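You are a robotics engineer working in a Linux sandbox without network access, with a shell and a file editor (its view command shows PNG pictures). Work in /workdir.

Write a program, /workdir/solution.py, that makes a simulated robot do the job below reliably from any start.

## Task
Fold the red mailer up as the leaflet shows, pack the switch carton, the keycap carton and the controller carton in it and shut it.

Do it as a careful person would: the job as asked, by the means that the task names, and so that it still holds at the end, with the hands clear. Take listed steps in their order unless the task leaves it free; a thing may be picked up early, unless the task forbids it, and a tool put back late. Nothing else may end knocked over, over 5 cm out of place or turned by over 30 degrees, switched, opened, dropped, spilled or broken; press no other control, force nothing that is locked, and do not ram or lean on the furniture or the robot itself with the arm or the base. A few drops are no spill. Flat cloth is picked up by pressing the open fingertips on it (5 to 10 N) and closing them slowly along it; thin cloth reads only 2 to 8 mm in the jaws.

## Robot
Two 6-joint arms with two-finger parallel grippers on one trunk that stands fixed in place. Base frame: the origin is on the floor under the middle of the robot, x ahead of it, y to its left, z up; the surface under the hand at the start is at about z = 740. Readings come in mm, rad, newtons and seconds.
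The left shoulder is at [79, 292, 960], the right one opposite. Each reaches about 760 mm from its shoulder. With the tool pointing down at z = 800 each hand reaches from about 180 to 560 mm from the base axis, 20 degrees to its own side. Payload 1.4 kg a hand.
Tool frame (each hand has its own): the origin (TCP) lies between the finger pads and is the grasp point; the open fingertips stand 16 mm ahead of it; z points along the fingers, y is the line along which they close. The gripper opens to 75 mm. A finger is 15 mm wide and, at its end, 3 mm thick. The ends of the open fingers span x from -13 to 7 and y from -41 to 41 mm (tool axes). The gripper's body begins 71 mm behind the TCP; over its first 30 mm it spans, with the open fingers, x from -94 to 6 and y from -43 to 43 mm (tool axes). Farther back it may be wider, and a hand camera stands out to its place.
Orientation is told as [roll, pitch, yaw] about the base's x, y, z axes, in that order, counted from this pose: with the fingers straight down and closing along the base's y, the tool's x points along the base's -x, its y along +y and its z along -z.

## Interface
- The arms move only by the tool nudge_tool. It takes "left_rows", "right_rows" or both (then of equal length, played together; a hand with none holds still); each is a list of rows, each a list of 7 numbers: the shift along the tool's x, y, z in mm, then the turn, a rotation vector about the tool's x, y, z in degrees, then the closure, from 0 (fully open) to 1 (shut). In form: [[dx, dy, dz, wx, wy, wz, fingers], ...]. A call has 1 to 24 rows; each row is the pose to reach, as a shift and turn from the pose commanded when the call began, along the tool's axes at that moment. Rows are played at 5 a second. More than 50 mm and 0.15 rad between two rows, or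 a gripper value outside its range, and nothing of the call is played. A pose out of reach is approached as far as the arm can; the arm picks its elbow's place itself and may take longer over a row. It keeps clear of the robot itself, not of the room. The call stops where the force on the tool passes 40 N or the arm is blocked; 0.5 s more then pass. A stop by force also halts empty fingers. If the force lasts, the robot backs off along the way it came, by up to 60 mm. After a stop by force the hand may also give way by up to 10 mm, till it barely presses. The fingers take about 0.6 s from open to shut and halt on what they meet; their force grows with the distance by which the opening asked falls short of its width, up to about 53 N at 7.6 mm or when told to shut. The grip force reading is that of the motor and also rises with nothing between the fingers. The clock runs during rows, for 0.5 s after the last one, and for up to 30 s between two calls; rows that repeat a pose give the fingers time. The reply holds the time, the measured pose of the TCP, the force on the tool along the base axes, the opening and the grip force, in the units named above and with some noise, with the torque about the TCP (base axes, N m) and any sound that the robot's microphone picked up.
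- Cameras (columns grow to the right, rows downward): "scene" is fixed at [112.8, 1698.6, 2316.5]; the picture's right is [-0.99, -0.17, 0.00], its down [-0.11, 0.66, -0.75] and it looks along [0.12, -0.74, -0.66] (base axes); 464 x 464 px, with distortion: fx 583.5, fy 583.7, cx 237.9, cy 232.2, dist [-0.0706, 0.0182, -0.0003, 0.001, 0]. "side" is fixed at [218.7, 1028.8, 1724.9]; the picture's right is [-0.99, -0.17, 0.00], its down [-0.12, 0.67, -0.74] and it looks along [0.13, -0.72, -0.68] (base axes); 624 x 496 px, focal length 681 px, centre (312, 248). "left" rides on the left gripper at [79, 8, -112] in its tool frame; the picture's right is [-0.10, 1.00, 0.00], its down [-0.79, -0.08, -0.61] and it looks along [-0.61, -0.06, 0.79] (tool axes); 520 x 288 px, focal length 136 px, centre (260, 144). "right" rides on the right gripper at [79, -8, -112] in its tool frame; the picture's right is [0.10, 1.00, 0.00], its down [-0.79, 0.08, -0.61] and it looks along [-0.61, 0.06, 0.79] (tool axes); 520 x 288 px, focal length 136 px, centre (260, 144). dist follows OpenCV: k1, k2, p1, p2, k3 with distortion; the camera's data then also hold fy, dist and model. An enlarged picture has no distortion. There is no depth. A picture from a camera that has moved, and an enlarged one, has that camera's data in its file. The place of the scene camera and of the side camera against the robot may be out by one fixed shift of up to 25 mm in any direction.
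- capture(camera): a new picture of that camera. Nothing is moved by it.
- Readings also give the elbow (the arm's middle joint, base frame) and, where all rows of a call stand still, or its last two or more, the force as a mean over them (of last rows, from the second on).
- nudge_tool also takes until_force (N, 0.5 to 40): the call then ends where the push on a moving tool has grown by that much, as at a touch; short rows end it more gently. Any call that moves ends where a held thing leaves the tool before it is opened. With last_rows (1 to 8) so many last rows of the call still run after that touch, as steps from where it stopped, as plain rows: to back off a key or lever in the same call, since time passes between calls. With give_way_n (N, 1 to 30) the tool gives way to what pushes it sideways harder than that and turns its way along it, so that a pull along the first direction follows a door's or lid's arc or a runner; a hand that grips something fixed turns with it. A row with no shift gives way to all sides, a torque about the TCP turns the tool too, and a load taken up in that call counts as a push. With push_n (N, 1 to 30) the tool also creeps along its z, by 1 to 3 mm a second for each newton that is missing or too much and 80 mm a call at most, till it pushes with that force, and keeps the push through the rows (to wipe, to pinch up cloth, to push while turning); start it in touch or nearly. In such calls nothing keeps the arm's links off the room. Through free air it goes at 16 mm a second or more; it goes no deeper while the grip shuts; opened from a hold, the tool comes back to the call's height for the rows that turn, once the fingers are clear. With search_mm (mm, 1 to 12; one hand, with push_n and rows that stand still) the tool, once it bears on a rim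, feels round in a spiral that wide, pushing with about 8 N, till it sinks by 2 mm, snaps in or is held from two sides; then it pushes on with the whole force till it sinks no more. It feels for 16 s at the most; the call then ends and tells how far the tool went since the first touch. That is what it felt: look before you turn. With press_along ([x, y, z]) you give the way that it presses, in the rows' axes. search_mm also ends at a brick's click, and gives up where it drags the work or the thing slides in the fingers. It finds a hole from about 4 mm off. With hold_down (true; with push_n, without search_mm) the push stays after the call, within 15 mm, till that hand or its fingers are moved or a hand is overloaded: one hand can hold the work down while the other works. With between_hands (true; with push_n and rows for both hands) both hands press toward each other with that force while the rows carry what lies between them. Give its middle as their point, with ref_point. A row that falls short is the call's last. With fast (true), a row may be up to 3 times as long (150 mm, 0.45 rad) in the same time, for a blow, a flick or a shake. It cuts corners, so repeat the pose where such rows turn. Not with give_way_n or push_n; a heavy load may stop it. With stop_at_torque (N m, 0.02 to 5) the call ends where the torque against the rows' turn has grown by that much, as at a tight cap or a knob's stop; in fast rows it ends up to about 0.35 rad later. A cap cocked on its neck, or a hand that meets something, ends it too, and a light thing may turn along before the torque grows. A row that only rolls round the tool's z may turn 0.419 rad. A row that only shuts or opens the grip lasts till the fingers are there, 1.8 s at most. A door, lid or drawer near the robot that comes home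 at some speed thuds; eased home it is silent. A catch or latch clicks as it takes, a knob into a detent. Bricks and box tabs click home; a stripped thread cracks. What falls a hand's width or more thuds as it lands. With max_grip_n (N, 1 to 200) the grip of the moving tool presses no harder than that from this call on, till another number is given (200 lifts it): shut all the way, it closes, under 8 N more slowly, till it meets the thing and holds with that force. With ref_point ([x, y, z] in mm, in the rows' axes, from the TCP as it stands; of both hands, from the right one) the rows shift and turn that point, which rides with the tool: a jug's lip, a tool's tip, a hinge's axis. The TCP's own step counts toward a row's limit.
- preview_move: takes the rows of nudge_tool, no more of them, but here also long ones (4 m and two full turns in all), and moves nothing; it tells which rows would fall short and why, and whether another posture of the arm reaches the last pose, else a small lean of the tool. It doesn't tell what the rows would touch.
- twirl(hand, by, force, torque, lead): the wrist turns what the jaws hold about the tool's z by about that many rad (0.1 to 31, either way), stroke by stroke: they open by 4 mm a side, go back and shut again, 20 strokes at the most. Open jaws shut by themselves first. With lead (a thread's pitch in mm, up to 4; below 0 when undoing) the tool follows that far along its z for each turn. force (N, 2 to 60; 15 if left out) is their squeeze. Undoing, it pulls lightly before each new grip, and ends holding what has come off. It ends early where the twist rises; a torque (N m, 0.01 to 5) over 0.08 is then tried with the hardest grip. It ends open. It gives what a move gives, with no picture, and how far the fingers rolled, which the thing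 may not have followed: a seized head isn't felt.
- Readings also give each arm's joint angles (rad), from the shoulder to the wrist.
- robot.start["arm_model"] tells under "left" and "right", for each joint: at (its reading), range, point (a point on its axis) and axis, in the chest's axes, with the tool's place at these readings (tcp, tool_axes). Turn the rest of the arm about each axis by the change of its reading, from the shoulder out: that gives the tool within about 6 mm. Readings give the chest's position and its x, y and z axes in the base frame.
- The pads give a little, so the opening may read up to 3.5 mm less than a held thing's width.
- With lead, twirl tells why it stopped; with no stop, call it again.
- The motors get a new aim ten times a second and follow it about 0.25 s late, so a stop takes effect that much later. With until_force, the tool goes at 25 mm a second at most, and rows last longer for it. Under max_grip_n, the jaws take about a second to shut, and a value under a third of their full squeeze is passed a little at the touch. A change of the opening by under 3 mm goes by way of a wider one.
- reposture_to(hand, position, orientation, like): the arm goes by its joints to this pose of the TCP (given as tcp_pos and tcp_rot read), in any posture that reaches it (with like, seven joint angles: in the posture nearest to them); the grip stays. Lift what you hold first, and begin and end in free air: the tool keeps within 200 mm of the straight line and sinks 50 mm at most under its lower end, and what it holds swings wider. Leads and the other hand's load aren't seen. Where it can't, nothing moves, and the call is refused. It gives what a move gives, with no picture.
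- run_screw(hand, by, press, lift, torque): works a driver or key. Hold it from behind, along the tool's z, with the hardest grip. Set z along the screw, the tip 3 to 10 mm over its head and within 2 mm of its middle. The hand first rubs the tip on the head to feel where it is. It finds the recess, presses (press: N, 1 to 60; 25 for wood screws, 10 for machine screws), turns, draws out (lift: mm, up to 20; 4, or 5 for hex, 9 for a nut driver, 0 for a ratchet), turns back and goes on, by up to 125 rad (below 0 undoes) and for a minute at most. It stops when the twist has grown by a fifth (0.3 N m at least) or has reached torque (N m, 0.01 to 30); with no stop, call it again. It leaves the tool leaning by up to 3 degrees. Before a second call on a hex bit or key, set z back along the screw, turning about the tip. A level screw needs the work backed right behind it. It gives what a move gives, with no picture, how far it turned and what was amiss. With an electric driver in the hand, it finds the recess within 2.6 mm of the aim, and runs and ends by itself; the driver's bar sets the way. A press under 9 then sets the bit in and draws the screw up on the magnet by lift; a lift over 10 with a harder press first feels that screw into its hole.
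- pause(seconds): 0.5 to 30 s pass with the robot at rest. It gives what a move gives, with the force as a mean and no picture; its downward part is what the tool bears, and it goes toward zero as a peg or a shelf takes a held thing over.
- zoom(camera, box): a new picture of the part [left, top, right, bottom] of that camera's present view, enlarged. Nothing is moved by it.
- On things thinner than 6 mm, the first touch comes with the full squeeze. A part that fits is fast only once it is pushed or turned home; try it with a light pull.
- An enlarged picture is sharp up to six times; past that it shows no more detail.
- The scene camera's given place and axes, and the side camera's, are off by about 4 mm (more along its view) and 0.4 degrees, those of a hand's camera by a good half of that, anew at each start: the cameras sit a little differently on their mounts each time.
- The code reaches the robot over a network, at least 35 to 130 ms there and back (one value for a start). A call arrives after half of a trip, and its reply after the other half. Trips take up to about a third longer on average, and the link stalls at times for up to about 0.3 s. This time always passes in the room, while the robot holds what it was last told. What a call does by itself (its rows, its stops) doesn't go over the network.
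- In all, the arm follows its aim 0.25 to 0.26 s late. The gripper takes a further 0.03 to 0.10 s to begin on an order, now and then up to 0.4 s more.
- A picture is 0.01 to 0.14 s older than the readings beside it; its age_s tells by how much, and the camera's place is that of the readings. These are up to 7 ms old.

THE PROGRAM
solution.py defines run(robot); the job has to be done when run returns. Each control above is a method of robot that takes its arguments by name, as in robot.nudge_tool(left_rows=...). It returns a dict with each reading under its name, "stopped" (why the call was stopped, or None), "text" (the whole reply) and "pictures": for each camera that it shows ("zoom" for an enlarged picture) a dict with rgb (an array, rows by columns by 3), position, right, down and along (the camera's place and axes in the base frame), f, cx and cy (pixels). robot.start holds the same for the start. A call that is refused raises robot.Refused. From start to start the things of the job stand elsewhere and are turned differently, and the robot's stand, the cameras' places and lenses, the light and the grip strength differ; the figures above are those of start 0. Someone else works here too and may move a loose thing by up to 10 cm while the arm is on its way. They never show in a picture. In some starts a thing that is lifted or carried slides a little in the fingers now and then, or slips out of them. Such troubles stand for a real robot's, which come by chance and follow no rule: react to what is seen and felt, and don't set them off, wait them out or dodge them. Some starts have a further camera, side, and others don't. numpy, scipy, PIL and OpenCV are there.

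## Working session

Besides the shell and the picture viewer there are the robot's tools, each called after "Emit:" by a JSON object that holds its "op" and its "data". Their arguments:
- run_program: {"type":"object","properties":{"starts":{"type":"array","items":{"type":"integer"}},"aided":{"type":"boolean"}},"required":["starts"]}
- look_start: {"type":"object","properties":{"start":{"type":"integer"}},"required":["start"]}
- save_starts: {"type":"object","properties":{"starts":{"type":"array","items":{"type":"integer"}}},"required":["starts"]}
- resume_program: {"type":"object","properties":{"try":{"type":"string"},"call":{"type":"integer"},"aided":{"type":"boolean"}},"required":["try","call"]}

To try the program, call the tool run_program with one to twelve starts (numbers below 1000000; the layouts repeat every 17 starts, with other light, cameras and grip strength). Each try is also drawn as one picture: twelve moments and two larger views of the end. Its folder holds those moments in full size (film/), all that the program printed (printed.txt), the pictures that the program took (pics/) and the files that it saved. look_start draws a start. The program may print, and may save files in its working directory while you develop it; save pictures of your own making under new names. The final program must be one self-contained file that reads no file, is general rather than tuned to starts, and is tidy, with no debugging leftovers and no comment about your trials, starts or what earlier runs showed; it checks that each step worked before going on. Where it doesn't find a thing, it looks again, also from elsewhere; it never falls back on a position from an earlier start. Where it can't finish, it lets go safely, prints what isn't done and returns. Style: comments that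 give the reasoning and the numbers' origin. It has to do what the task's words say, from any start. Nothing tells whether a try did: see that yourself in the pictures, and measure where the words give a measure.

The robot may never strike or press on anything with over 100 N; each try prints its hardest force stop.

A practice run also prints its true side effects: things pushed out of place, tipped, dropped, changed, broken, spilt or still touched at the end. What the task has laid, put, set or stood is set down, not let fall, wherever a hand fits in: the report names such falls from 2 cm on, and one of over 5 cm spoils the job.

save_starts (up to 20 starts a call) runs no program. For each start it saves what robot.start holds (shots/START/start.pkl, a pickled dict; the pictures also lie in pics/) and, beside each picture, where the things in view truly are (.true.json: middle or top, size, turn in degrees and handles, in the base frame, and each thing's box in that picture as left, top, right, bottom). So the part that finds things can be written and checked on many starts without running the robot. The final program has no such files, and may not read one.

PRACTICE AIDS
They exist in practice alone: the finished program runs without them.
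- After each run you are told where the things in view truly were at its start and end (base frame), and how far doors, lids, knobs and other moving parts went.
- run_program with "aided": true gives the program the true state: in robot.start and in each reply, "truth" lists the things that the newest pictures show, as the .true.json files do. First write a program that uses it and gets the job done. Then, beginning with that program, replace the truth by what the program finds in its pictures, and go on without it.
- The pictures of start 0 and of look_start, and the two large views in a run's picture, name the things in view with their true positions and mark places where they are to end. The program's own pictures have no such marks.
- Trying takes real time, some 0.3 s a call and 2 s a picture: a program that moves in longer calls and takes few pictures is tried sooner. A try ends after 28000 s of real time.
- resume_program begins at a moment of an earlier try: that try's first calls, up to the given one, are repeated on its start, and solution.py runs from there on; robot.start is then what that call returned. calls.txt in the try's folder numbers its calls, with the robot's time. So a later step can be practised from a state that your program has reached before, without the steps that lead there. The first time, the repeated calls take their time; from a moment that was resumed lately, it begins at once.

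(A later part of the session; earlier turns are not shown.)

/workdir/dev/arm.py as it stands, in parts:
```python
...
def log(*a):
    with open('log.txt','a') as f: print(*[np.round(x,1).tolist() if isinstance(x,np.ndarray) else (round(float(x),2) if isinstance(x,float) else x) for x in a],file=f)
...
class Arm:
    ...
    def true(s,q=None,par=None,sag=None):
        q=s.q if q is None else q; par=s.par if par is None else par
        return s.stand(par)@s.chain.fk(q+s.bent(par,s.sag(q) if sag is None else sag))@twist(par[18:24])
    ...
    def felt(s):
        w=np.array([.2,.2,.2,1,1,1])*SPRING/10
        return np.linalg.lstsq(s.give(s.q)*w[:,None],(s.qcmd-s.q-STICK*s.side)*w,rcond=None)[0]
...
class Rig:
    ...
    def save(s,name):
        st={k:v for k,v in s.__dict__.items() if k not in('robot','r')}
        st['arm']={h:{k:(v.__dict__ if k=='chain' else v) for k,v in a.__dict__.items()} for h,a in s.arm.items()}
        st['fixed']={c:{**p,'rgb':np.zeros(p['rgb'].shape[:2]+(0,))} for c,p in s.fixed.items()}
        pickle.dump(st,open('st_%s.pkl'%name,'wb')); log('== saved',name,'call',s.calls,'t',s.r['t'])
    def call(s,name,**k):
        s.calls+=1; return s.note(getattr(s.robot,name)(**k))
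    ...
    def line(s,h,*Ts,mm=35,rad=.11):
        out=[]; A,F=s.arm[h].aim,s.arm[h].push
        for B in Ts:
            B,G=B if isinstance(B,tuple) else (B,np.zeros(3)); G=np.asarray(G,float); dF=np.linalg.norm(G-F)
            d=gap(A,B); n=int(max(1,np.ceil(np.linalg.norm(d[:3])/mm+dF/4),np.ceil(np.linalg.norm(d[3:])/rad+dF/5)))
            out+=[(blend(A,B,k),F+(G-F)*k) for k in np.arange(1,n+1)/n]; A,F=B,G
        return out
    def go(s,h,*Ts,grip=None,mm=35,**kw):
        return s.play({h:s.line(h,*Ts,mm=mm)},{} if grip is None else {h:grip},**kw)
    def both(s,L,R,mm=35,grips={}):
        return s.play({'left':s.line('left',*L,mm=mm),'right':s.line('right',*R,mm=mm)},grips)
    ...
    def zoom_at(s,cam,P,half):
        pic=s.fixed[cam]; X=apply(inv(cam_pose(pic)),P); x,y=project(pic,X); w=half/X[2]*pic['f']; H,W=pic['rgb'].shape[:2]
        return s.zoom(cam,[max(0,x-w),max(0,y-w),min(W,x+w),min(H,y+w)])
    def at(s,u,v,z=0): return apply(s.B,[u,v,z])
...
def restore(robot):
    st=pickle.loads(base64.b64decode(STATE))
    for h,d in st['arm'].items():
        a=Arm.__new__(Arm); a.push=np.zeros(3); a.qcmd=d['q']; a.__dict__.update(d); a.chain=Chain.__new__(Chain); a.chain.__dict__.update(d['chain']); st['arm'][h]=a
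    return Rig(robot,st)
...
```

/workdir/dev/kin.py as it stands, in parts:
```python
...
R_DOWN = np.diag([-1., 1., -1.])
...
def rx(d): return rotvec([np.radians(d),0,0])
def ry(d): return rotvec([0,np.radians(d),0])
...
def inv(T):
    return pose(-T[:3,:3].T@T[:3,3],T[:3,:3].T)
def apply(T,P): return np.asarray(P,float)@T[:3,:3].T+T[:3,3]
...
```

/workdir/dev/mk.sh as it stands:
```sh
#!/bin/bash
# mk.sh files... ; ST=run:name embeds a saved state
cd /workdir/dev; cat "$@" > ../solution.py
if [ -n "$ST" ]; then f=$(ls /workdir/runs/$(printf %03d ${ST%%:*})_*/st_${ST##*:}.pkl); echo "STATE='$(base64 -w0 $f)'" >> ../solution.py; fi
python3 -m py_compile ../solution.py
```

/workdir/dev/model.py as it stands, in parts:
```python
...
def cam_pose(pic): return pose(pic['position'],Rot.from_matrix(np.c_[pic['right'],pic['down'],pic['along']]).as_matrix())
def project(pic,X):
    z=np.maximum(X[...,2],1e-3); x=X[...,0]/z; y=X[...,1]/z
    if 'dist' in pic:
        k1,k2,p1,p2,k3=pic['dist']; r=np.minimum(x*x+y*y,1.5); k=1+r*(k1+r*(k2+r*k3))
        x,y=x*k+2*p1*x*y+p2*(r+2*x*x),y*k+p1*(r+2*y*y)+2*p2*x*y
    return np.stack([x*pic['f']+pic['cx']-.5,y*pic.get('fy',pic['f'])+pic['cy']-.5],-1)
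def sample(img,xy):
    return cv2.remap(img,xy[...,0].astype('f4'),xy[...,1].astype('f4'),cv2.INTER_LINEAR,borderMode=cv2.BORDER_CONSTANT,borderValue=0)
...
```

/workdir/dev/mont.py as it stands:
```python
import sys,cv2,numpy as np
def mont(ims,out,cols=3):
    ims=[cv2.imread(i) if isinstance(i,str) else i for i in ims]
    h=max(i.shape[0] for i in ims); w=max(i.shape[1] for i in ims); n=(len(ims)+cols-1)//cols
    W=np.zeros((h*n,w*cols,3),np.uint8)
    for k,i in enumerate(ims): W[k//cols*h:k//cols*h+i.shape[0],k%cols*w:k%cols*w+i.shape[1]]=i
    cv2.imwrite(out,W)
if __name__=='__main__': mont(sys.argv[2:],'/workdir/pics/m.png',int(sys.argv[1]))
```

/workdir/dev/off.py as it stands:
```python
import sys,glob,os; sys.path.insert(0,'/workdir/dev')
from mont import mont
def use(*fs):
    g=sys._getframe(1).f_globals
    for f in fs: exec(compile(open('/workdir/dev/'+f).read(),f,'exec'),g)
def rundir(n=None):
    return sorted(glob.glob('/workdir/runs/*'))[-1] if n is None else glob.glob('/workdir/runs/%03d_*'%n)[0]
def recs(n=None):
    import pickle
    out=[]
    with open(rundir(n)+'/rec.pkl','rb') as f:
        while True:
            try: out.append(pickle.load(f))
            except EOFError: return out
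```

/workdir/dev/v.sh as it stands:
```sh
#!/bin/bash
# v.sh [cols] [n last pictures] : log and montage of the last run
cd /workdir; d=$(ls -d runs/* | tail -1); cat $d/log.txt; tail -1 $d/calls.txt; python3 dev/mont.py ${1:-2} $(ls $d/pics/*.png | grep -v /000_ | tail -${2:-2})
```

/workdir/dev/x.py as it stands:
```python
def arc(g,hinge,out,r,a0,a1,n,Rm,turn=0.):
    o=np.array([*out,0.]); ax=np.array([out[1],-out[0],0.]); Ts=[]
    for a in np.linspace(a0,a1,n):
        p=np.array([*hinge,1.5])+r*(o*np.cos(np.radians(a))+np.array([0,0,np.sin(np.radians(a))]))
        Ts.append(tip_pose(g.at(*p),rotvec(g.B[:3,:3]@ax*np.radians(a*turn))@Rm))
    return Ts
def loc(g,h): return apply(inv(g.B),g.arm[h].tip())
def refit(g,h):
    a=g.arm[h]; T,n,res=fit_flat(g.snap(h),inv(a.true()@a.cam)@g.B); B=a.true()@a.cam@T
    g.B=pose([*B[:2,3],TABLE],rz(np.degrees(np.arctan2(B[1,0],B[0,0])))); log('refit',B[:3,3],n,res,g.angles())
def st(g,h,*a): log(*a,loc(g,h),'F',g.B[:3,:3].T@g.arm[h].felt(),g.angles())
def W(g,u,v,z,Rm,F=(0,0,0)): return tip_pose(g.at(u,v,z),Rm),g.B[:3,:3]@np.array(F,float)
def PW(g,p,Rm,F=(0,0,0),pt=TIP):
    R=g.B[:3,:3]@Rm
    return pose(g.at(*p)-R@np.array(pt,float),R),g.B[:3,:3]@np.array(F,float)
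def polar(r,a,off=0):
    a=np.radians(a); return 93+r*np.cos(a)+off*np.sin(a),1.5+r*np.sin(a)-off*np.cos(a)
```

Emit:
{"op": "resume_program", "data": {"try": "009_start3", "call": 33, "aided": true}}

```text
start 3: the program ran to its end; ended at 60 s after 10 calls; force stops 0; side effects: spares box is still touched; spares box right inner is still touched; picture: runs/018_start3/film.png
truly, at the start (base frame, mm): red mailer middle [313.0, 25.0, 741.0], turned -89.0 degrees; switch carton middle [493.0, 246.0, 749.0], turned -125.0 degrees; red mailer inside top [317.0, 25.0, 743.0], turned -89.0 degrees; keycap carton middle [352.0, -318.0, 748.0], turned -103.0 degrees; controller carton middle [471.0, -212.0, 748.0], turned -173.0 degrees; red mailer right inner wall middle [317.0, -161.0, 741.0], turned to -0.0 degrees (shut 90.0, open 0.0); red mailer right wall top middle [316.0, -130.0, 741.0], turned to -0.0 degrees (shut 90.0, open 0.0); red mailer right outer wall middle [316.0, -97.0, 741.0], turned to -0.0 degrees (shut 90.0, open 0.0); red mailer right back ear middle [394.0, -85.0, 741.0], turned to 0.0 degrees (shut 90.0, open 0.0); red mailer right front ear middle [236.0, -89.0, 741.0], turned to -0.0 degrees (shut 90.0, open 0.0); red mailer left front ear middle [231.0, 135.0, 741.0], turned to -0.0 degrees (shut 90.0, open 0.0); red mailer front wall middle [232.0, 23.0, 741.0], turned to 0.0 degrees (shut 90.0, open 0.0); red mailer right lid wing middle [475.0, -74.0, 741.0], turned to 0.0 degrees (shut 90.0, open 0.0); red mailer left outer wall middle [309.0, 147.0, 741.0], turned to -0.0 degrees (shut 90.0, open 0.0); red mailer left wall top middle [309.0, 180.0, 741.0], turned to -0.0 degrees (shut 90.0, open 0.0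); red mailer left inner wall middle [308.0, 211.0, 741.0], turned to -0.0 degrees (shut 90.0, open 0.0)
truly, at the end (base frame, mm): red mailer middle [313.0, 25.0, 741.0], turned -88.0 degrees; switch carton middle [493.0, 246.0, 749.0], turned -125.0 degrees; red mailer inside top [317.0, 25.0, 743.0], turned -88.0 degrees; keycap carton middle [352.0, -318.0, 748.0], turned -103.0 degrees; controller carton middle [471.0, -212.0, 748.0], turned -173.0 degrees; red mailer left outer wall middle [309.0, 148.0, 742.0], turned to 0.1 degrees (shut 90.0, open 0.0); red mailer right inner wall middle [318.0, -157.0, 759.0], turned to 14.4 degrees (shut 90.0, open 0.0); red mailer left back ear middle [389.0, 140.0, 742.0], turned to 0.1 degrees (shut 90.0, open 0.0); red mailer left wall top middle [309.0, 180.0, 742.0], turned to -0.0 degrees (shut 90.0, open 0.0); red mailer right wall top middle [317.0, -129.0, 743.0], turned to 14.7 degrees (shut 90.0, open 0.0); red mailer left front ear middle [231.0, 135.0, 742.0], turned to 0.0 degrees (shut 90.0, open 0.0); red mailer back wall middle [393.0, 27.0, 741.0], turned to 0.0 degrees (shut 90.0, open 0.0); red mailer left inner wall middle [308.0, 211.0, 742.0], turned to -0.0 degrees (shut 90.0, open 0.0); red mailer right outer wall middle [316.0, -97.0, 742.0], turned to 1.0 degrees (shut 90.0, open 0.0); red mailer front wall middle [232.0, 23.0, 742.0], turned to 0.0 degrees (shut 90.0, open 0.0); red mailer right back ear middle [395.0, -85.0, 742.0], turned to 0.0 degrees (shut 90.0, open 0.0)
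truly, parts that move: red mailer right inner wall turns from 90 (shut) to 0 (open) degrees: -0 at the start, -0 to 14.4 on the way, 14.4 at the end; red mailer right wall top turns from 90 (shut) to 0 (open) degrees: -0 at the start, -0 to 14.7 on the way, 14.7 at the end; red mailer right outer wall turns from 90 (shut) to 0 (open) degrees: -0 at the start, -0 to 2.6 on the way, 1 at the end; red mailer right back ear turns from 90 (shut) to 0 (open) degrees: 0 at the start, 0 to 0 on the way, 0 at the end; red mailer right front ear turns from 90 (shut) to 0 (open) degrees: -0 at the start, -0 to -0 on the way, -0 at the end; red mailer left front ear turns from 90 (shut) to 0 (open) degrees: -0 at the start, -0 to -0 on the way, 0 at the end; red mailer front wall turns from 90 (shut) to 0 (open) degrees: 0 at the start, 0 to 0 on the way, 0 at the end; red mailer right lid wing turns from 90 (shut) to 0 (open) degrees: 0 at the start, 0 to 0 on the way, 0 at the end
```

```bash
cd /workdir; dev/v.sh 3 6
```

```text
edge [213.5, 21.6, 2.2] F [-5.6, 0.6, -2.7]  | 313 25 741 y-89 t0
up [212.8, 22.1, 12.5] F [-5.4, 0.2, 0.1] innerR=2 outerR=2 topR=2 | 313 25 741 y-88 t0
pitched [212.5, 20.5, 15.9] F [-5.3, 0.2, 0.1] innerR=4 outerR=2 topR=4 | 313 25 741 y-88 t0
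lean 20 [211.8, 21.2, 20.1] F [-6.3, 0.2, -0.6] innerR=5 outerR=2 topR=6 | 313 25 741 y-88 t0
lean 35 [209.4, 20.6, 25.8] F [-6.4, 0.2, -0.5] innerR=9 outerR=2 topR=9 | 313 25 741 y-88 t0
lean 45 [206.7, 20.7, 30.7] F [-6.6, 0.2, -1.0] innerR=13 outerR=1 topR=13 | 313 25 741 y-88 t0
lean 55 [206.1, 21.3, 32.1] F [-6.6, -0.2, -1.3] innerR=14 outerR=1 topR=14 | 313 25 741 y-88 t0
43 60.3 s zoom
```

View /workdir/pics/m.png

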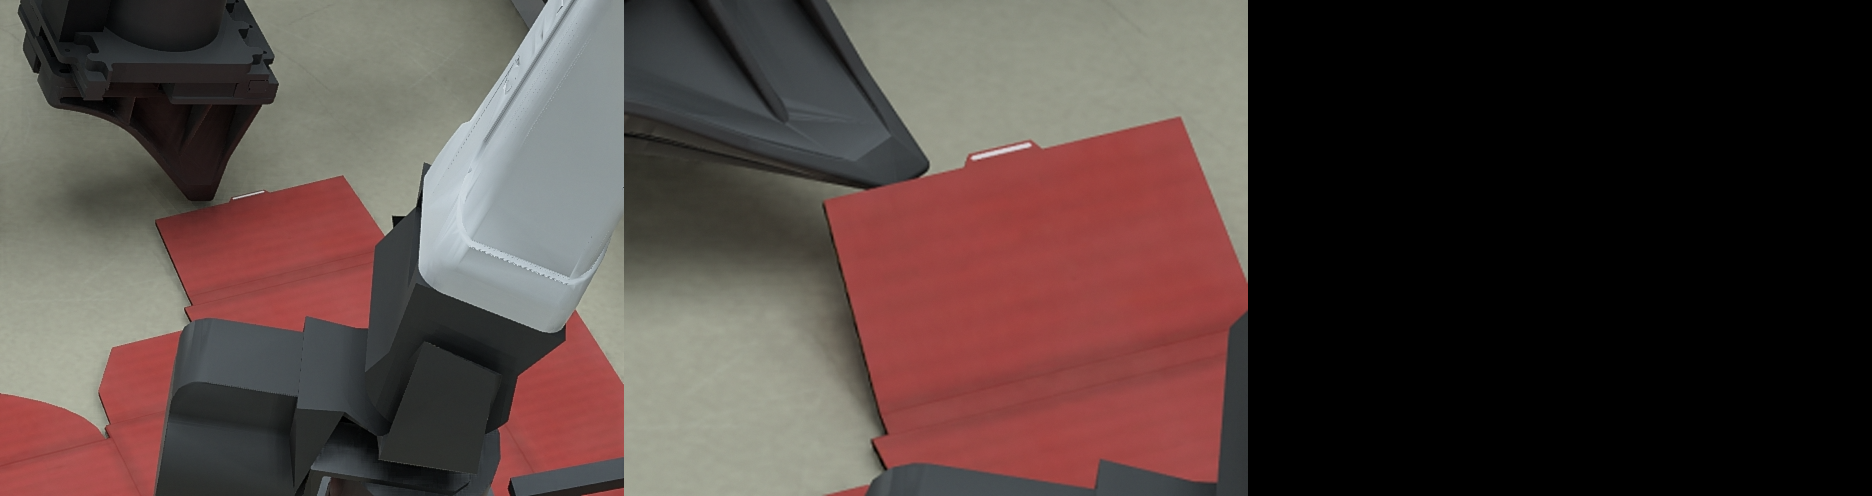

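```bash
cd /workdir/dev; cat > e11.py <<'EOF'
def curl(g,th,N,T,Rm,v=18,r=56):
    t=np.radians(th); er=np.array([np.cos(t),0,np.sin(t)]); et=np.array([-np.sin(t),0,np.cos(t)])
    p=np.array([151.3+6.8*np.cos(t/2),v,1.5+6.8*np.sin(t/2)])+r*er-3*et
    return W(g,*p,Rm,-N*er+T*et)
def run(robot):
    g=restore(robot); B=g.B[:3,:3].T
    hl=rx(-25)@R_DOWN
    def Rr(lean,pitch): return B@rx(lean)@ry(pitch)@R_DOWN
    c=(5,0,15.5)
    g.both([W(g,-70,15,30,hl),W(g,-70,15,8,hl),W(g,-70,15,3,hl,(0,0,-22))],[PW(g,(225,18,40),Rr(0,-15),pt=c),PW(g,(222,18,6),Rr(0,-15),pt=c),PW(g,(221,18,0),Rr(0,-15),(0,0,-1),c)])
    g.zoom_at('side',g.at(150,0,30),110)
    g.go('right',PW(g,(216,18,0),Rr(0,-15),(-2,0,-1),c),PW(g,(216,18,0),Rr(0,-15),(-6,0,-1),c),*[PW(g,(216,18,z),Rr(0,-15),(-6,0,0),c) for z in(3,7,12)],PW(g,(215,18,18),Rr(0,22),(-6,0,-.3),c),
      *[PW(g,(215-z*z/120,18,z),Rr(lean,22),(-6,0,-1.2),c) for lean,z in((20,24),(35,30),(45,34),(55,34))]); st(g,'right','lean')
    Rm=rx(55)@ry(22)@R_DOWN
    for t,N in((40,5),(50,3),(60,2)):
        g.go('right',curl(g,t-5,N+.5,1.5,Rm),curl(g,t,N,1.5,Rm)); st(g,'right',t)
    g.zoom_at('side',g.at(180,25,30),60)
    Rm=rx(55)@R_DOWN
    g.go('right',curl(g,60,0,1.5,Rm,r=40)); st(g,'right','in');g.save('under')
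    for top in(60,90,120):
        P=[curl(g,t,0,1.5,Rm,r=40) for t in np.arange(60,top+1,10)]
        g.go('right',*P); st(g,'right','fold',top)
        g.go('right',*P[::-1],curl(g,20,0,0,Rm,r=40)); st(g,'right','  back')
    g.call('pause',seconds=10); st(g,'right','  10s')
    g.call('pause',seconds=30); st(g,'right','  40s')
    g.zoom_at('side',g.at(150,0,30),110); g.save('set')
EOF
ST=9:cal ./mk.sh kin.py model.py arm.py x.py e11.py
```

```text
(no output)
```

Emit:
{"op": "resume_program", "data": {"try": "009_start3", "call": 33, "aided": true}}

```text
start 3: the program ran to its end; ended at 113 s after 17 calls; force stops 0; side effects: spares box is still touched; picture: runs/019_start3/film.png
truly, at the start (base frame, mm): red mailer middle [313.0, 25.0, 741.0], turned -89.0 degrees; switch carton middle [493.0, 246.0, 749.0], turned -125.0 degrees; red mailer inside top [317.0, 25.0, 743.0], turned -89.0 degrees; keycap carton middle [352.0, -318.0, 748.0], turned -103.0 degrees; controller carton middle [471.0, -212.0, 748.0], turned -173.0 degrees; red mailer right inner wall middle [317.0, -161.0, 741.0], turned to -0.0 degrees (shut 90.0, open 0.0); red mailer right wall top middle [316.0, -130.0, 741.0], turned to -0.0 degrees (shut 90.0, open 0.0); red mailer right outer wall middle [316.0, -97.0, 741.0], turned to -0.0 degrees (shut 90.0, open 0.0); red mailer right back ear middle [394.0, -85.0, 741.0], turned to 0.0 degrees (shut 90.0, open 0.0); red mailer right front ear middle [236.0, -89.0, 741.0], turned to -0.0 degrees (shut 90.0, open 0.0); red mailer left front ear middle [231.0, 135.0, 741.0], turned to -0.0 degrees (shut 90.0, open 0.0); red mailer front wall middle [232.0, 23.0, 741.0], turned to 0.0 degrees (shut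 90.0, open 0.0); red mailer right lid wing middle [475.0, -74.0, 741.0], turned to 0.0 degrees (shut 90.0, open 0.0); red mailer left outer wall middle [309.0, 147.0, 741.0], turned to -0.0 degrees (shut 90.0, open 0.0); red mailer left wall top middle [309.0, 180.0, 741.0], turned to -0.0 degrees (shut 90.0, open 0.0); red mailer left inner wall middle [308.0, 211.0, 741.0], turned to -0.0 degrees (shut 90.0, open 0.0)
truly, at the end (base frame, mm): red mailer middle [313.0, 25.0, 741.0], turned -88.0 degrees; switch carton middle [493.0, 246.0, 749.0], turned -125.0 degrees; red mailer inside top [317.0, 25.0, 743.0], turned -88.0 degrees; keycap carton middle [352.0, -318.0, 748.0], turned -103.0 degrees; controller carton middle [471.0, -212.0, 748.0], turned -173.0 degrees; red mailer right inner wall middle [317.0, -155.0, 773.0], turned to 1.3 degrees (shut 90.0, open 0.0); red mailer left outer wall middle [309.0, 148.0, 742.0], turned to 0.1 degrees (shut 90.0, open 0.0); red mailer right wall top middle [317.0, -127.0, 759.0], turned to 11.1 degrees (shut 90.0, open 0.0); red mailer left back ear middle [389.0, 140.0, 742.0], turned to 0.1 degrees (shut 90.0, open 0.0); red mailer left wall top middle [309.0, 180.0, 742.0], turned to -0.0 degrees (shut 90.0, open 0.0); red mailer right outer wall middle [316.0, -96.0, 749.0], turned to 15.5 degrees (shut 90.0, open 0.0); red mailer left front ear middle [231.0, 135.0, 742.0], turned to 0.0 degrees (shut 90.0, open 0.0); red mailer back wall middle [393.0, 27.0, 741.0], turned to 0.0 degrees (shut 90.0, open 0.0); red mailer left inner wall middle [308.0, 211.0, 742.0], turned to -0.0 degrees (shut 90.0, open 0.0); red mailer right back ear middle [395.0, -85.0, 742.0], turned to 0.0 degrees (shut 90.0, open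 0.0); red mailer front wall middle [233.0, 23.0, 742.0], turned to 0.0 degrees (shut 90.0, open 0.0)
truly, parts that move: red mailer right inner wall turns from 90 (shut) to 0 (open) degrees: -0 at the start, -0 to 15 on the way, 1.3 at the end; red mailer right wall top turns from 90 (shut) to 0 (open) degrees: -0 at the start, -0 to 24.6 on the way, 11.1 at the end; red mailer right outer wall turns from 90 (shut) to 0 (open) degrees: -0 at the start, -0 to 37.8 on the way, 15.5 at the end; red mailer right back ear turns from 90 (shut) to 0 (open) degrees: 0 at the start, 0 to 0 on the way, 0 at the end; red mailer right front ear turns from 90 (shut) to 0 (open) degrees: -0 at the start, -0 to -0 on the way, -0 at the end; red mailer left front ear turns from 90 (shut) to 0 (open) degrees: -0 at the start, -0 to -0 on the way, 0 at the end; red mailer front wall turns from 90 (shut) to 0 (open) degrees: 0 at the start, 0 to 0 on the way, 0 at the end; red mailer right lid wing turns from 90 (shut) to 0 (open) degrees: 0 at the start, 0 to 0 on the way, 0 at the end
```

```bash
cd /workdir; dev/v.sh 2 2
```

```text
lean [205.8, 21.2, 32.0] F [-6.7, 0.1, -1.4] innerR=14 outerR=1 topR=14 | 313 25 741 y-88 t0
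40 [206.5, 21.1, 31.5] F [-5.6, -0.6, -1.2] innerR=14 outerR=1 topR=14 | 313 25 741 y-88 t0
50 [202.0, 20.3, 40.3] F [-5.0, -0.7, -1.1] innerR=15 outerR=3 topR=18 | 313 25 741 y-88 t0
60 [186.5, 19.0, 48.5] F [-1.2, -0.0, 0.5] innerR=9 outerR=12 topR=24 | 313 25 741 y-88 t0
in [178.7, 19.6, 39.1] F [-0.7, -0.2, 0.6] innerR=8 outerR=12 topR=23 | 313 25 741 y-88 t0
== saved under call 41 t 60.8
fold 60 [179.2, 19.9, 39.1] F [-1.0, -0.3, 0.4] innerR=8 outerR=12 topR=23 | 313 25 741 y-88 t0
  back [197.5, 17.7, 12.3] F [0.2, -0.2, 0.3] innerR=3 outerR=4 topR=13 | 313 25 741 y-88 t0
fold 90 [158.9, 17.5, 45.0] F [-0.8, -0.0, 0.6] innerR=5 outerR=27 topR=20 | 313 25 741 y-88 t0
  back [196.9, 18.1, 13.2] F [-0.1, 0.1, -0.1] innerR=1 outerR=9 topR=11 | 313 25 741 y-88 t0
fold 120 [142.2, 17.1, 40.6] F [-4.0, 0.3, -1.5] innerR=1 outerR=37 topR=14 | 313 25 741 y-88 t0
  back [197.1, 18.0, 13.1] F [-0.1, 0.0, -0.2] innerR=1 outerR=15 topR=11 | 313 25 741 y-88 t0
  10s [197.1, 18.0, 13.1] F [-0.1, 0.0, -0.2] innerR=1 outerR=15 topR=11 | 313 25 741 y-88 t0
  40s [197.1, 18.0, 13.1] F [-0.1, 0.0, -0.2] innerR=1 outerR=15 topR=11 | 313 25 741 y-88 t0
== saved set call 50 t 112.8
50 112.9 s zoom
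```

```bash
cd /workdir/dev; cat > e12.py <<'EOF'
def run(robot):
    g=restore(robot); B=g.B[:3,:3].T
    Rm=rx(55)@R_DOWN
    g.zoom_at('side',g.at(150,0,30),110)
    def way(a0,a1):
        return [W(g,polar(50,a,4)[0],10,polar(50,a,4)[1],rx(55 if a<100 else 55+(a-100)*.3)@R_DOWN) for a in np.linspace(a0,a1,int(abs(a1-a0)/10)+2)]
    g.go('right',W(g,165,10,14,Rm),*way(25,45)); st(g,'right','45')
    for top in(60,75,90,105,120,135,150):
        g.go('right',*way(top-30,top)); st(g,'right','fold',top)
        if top in(90,150): g.zoom_at('side',g.at(120,0,30),110)
        g.go('right',*way(top,top*.4)); st(g,'right','  back')
        g.go('right',*way(top*.4,top-15))
    g.go('right',*way(135,60)); st(g,'right','  back')
    g.call('pause',seconds=30); st(g,'right','  30s')
    g.zoom_at('side',g.at(120,0,30),110); g.save('set')
EOF
ST=19:set ./mk.sh kin.py model.py arm.py x.py e12.py
```

```text
(no output)
```

Emit:
{"op": "resume_program", "data": {"try": "019_start3", "call": 50, "aided": true}}

```text
start 3: the program ran to its end; ended at 189 s after 28 calls; force stops 0; side effects: spares box is still touched; picture: runs/020_start3/film.png
truly, at the start (base frame, mm): red mailer middle [313.0, 25.0, 741.0], turned -89.0 degrees; switch carton middle [493.0, 246.0, 749.0], turned -125.0 degrees; red mailer inside top [317.0, 25.0, 743.0], turned -89.0 degrees; keycap carton middle [352.0, -318.0, 748.0], turned -103.0 degrees; controller carton middle [471.0, -212.0, 748.0], turned -173.0 degrees; red mailer right inner wall middle [317.0, -161.0, 741.0], turned to -0.0 degrees (shut 90.0, open 0.0); red mailer right wall top middle [316.0, -130.0, 741.0], turned to -0.0 degrees (shut 90.0, open 0.0); red mailer right outer wall middle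 [316.0, -97.0, 741.0], turned to -0.0 degrees (shut 90.0, open 0.0); red mailer right back ear middle [394.0, -85.0, 741.0], turned to 0.0 degrees (shut 90.0, open 0.0); red mailer right front ear middle [236.0, -89.0, 741.0], turned to -0.0 degrees (shut 90.0, open 0.0); red mailer left front ear middle [231.0, 135.0, 741.0], turned to -0.0 degrees (shut 90.0, open 0.0); red mailer front wall middle [232.0, 23.0, 741.0], turned to 0.0 degrees (shut 90.0, open 0.0); red mailer right lid wing middle [475.0, -74.0, 741.0], turned to 0.0 degrees (shut 90.0, open 0.0); red mailer left outer wall middle [309.0, 147.0, 741.0], turned to -0.0 degrees (shut 90.0, open 0.0); red mailer left wall top middle [309.0, 180.0, 741.0], turned to -0.0 degrees (shut 90.0, open 0.0); red mailer left inner wall middle [308.0, 211.0, 741.0], turned to -0.0 degrees (shut 90.0, open 0.0)
truly, at the end (base frame, mm): red mailer middle [313.0, 25.0, 741.0], turned -89.0 degrees; switch carton middle [493.0, 246.0, 749.0], turned -125.0 degrees; red mailer inside top [317.0, 25.0, 743.0], turned -89.0 degrees; keycap carton middle [352.0, -318.0, 748.0], turned -103.0 degrees; controller carton middle [471.0, -212.0, 748.0], turned -173.0 degrees; red mailer right wall top middle [316.0, -85.0, 801.0], turned to 9.2 degrees (shut 90.0, open 0.0); red mailer right outer wall middle [315.0, -76.0, 770.0], turned to 73.8 degrees (shut 90.0, open 0.0); red mailer left outer wall middle [310.0, 147.0, 742.0], turned to 0.1 degrees (shut 90.0, open 0.0); red mailer right inner wall middle [316.0, -87.0, 832.0], turned to 3.6 degrees (shut 90.0, open 0.0); red mailer left back ear middle [389.0, 139.0, 742.0], turned to 0.1 degrees (shut 90.0, open 0.0); red mailer left wall top middle [309.0, 180.0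, 742.0], turned to -0.0 degrees (shut 90.0, open 0.0); red mailer right back ear middle [395.0, -85.0, 742.0], turned to 0.0 degrees (shut 90.0, open 0.0); red mailer left front ear middle [231.0, 135.0, 742.0], turned to 0.0 degrees (shut 90.0, open 0.0); red mailer back wall middle [393.0, 27.0, 741.0], turned to 0.0 degrees (shut 90.0, open 0.0); red mailer right front ear middle [237.0, -89.0, 742.0], turned to -0.0 degrees (shut 90.0, open 0.0); red mailer left inner wall middle [308.0, 211.0, 742.0], turned to -0.0 degrees (shut 90.0, open 0.0)
truly, parts that move: red mailer right inner wall turns from 90 (shut) to 0 (open) degrees: -0 at the start, -0 to 16.4 on the way, 3.6 at the end; red mailer right wall top turns from 90 (shut) to 0 (open) degrees: -0 at the start, -0 to 21.7 on the way, 9.2 at the end; red mailer right outer wall turns from 90 (shut) to 0 (open) degrees: -0 at the start, -0 to 140.7 on the way, 73.8 at the end; red mailer right back ear turns from 90 (shut) to 0 (open) degrees: 0 at the start, 0 to 0 on the way, 0 at the end; red mailer right front ear turns from 90 (shut) to 0 (open) degrees: -0 at the start, -0 to -0 on the way, -0 at the end; red mailer left front ear turns from 90 (shut) to 0 (open) degrees: -0 at the start, -0 to -0 on the way, 0 at the end; red mailer front wall turns from 90 (shut) to 0 (open) degrees: 0 at the start, 0 to 0 on the way, 0 at the end; red mailer right lid wing turns from 90 (shut) to 0 (open) degrees: 0 at the start, 0 to 0 on the way, 0 at the end
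```

```bash
cd /workdir; dev/v.sh 2 4
```

```text
45 [134.4, 8.6, 29.7] F [-0.8, 0.1, 0.6] innerR=5 outerR=37 topR=12 | 313 25 741 y-89 t0
fold 60 [126.1, 9.3, 37.1] F [-1.1, -0.2, 0.9] innerR=3 outerR=48 topR=9 | 313 25 741 y-89 t0
  back [141.5, 11.5, 17.0] F [-0.6, -0.1, 0.1] innerR=4 outerR=31 topR=11 | 313 25 741 y-89 t0
fold 75 [114.7, 8.5, 42.6] F [-1.7, 0.3, 0.7] innerR=3 outerR=64 topR=9 | 313 25 741 y-89 t0
  back [140.2, 9.9, 20.5] F [-0.7, 0.1, 0.3] innerR=3 outerR=35 topR=9 | 313 25 741 y-89 t0
fold 90 [100.8, 8.8, 46.7] F [-1.5, 0.3, 0.6] innerR=3 outerR=81 topR=9 | 313 25 741 y-89 t0
  back [136.5, 10.3, 26.3] F [-0.1, 0.1, 0.2] innerR=3 outerR=38 topR=9 | 313 25 741 y-89 t0
fold 105 [86.7, 9.1, 48.2] F [-1.5, 0.2, -0.0] innerR=3 outerR=98 topR=9 | 313 25 741 y-89 t0
  back [133.7, 10.2, 31.1] F [-0.4, 0.1, -0.1] innerR=3 outerR=47 topR=9 | 313 25 741 y-89 t0
fold 120 [73.4, 9.0, 45.7] F [-1.4, 0.1, -0.3] innerR=3 outerR=114 topR=9 | 313 25 741 y-89 t0
  back [129.8, 9.4, 35.0] F [0.5, -0.2, 0.4] innerR=3 outerR=56 topR=9 | 313 25 741 y-89 t0
fold 135 [62.1, 8.6, 39.2] F [-1.4, 0.2, -0.4] innerR=3 outerR=131 topR=9 | 313 25 741 y-89 t0
  back [125.7, 9.0, 38.5] F [0.6, -0.1, 0.6] innerR=3 outerR=65 topR=9 | 313 25 741 y-89 t0
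fold 150 [55.8, 8.4, 34.4] F [-4.5, 0.1, -2.4] innerR=3 outerR=140 topR=9 | 313 25 741 y-89 t0
  back [121.9, 9.9, 41.1] F [0.9, -0.4, 0.8] innerR=3 outerR=73 topR=9 | 313 25 741 y-89 t0
  back [121.8, 10.0, 41.3] F [0.7, -0.2, 0.6] innerR=3 outerR=73 topR=9 | 313 25 741 y-89 t0
  30s [121.7, 10.4, 41.4] F [0.7, -0.3, 0.6] innerR=3 outerR=73 topR=9 | 313 25 741 y-89 t0
== saved set call 78 t 189.0
78 189.2 s zoom
```

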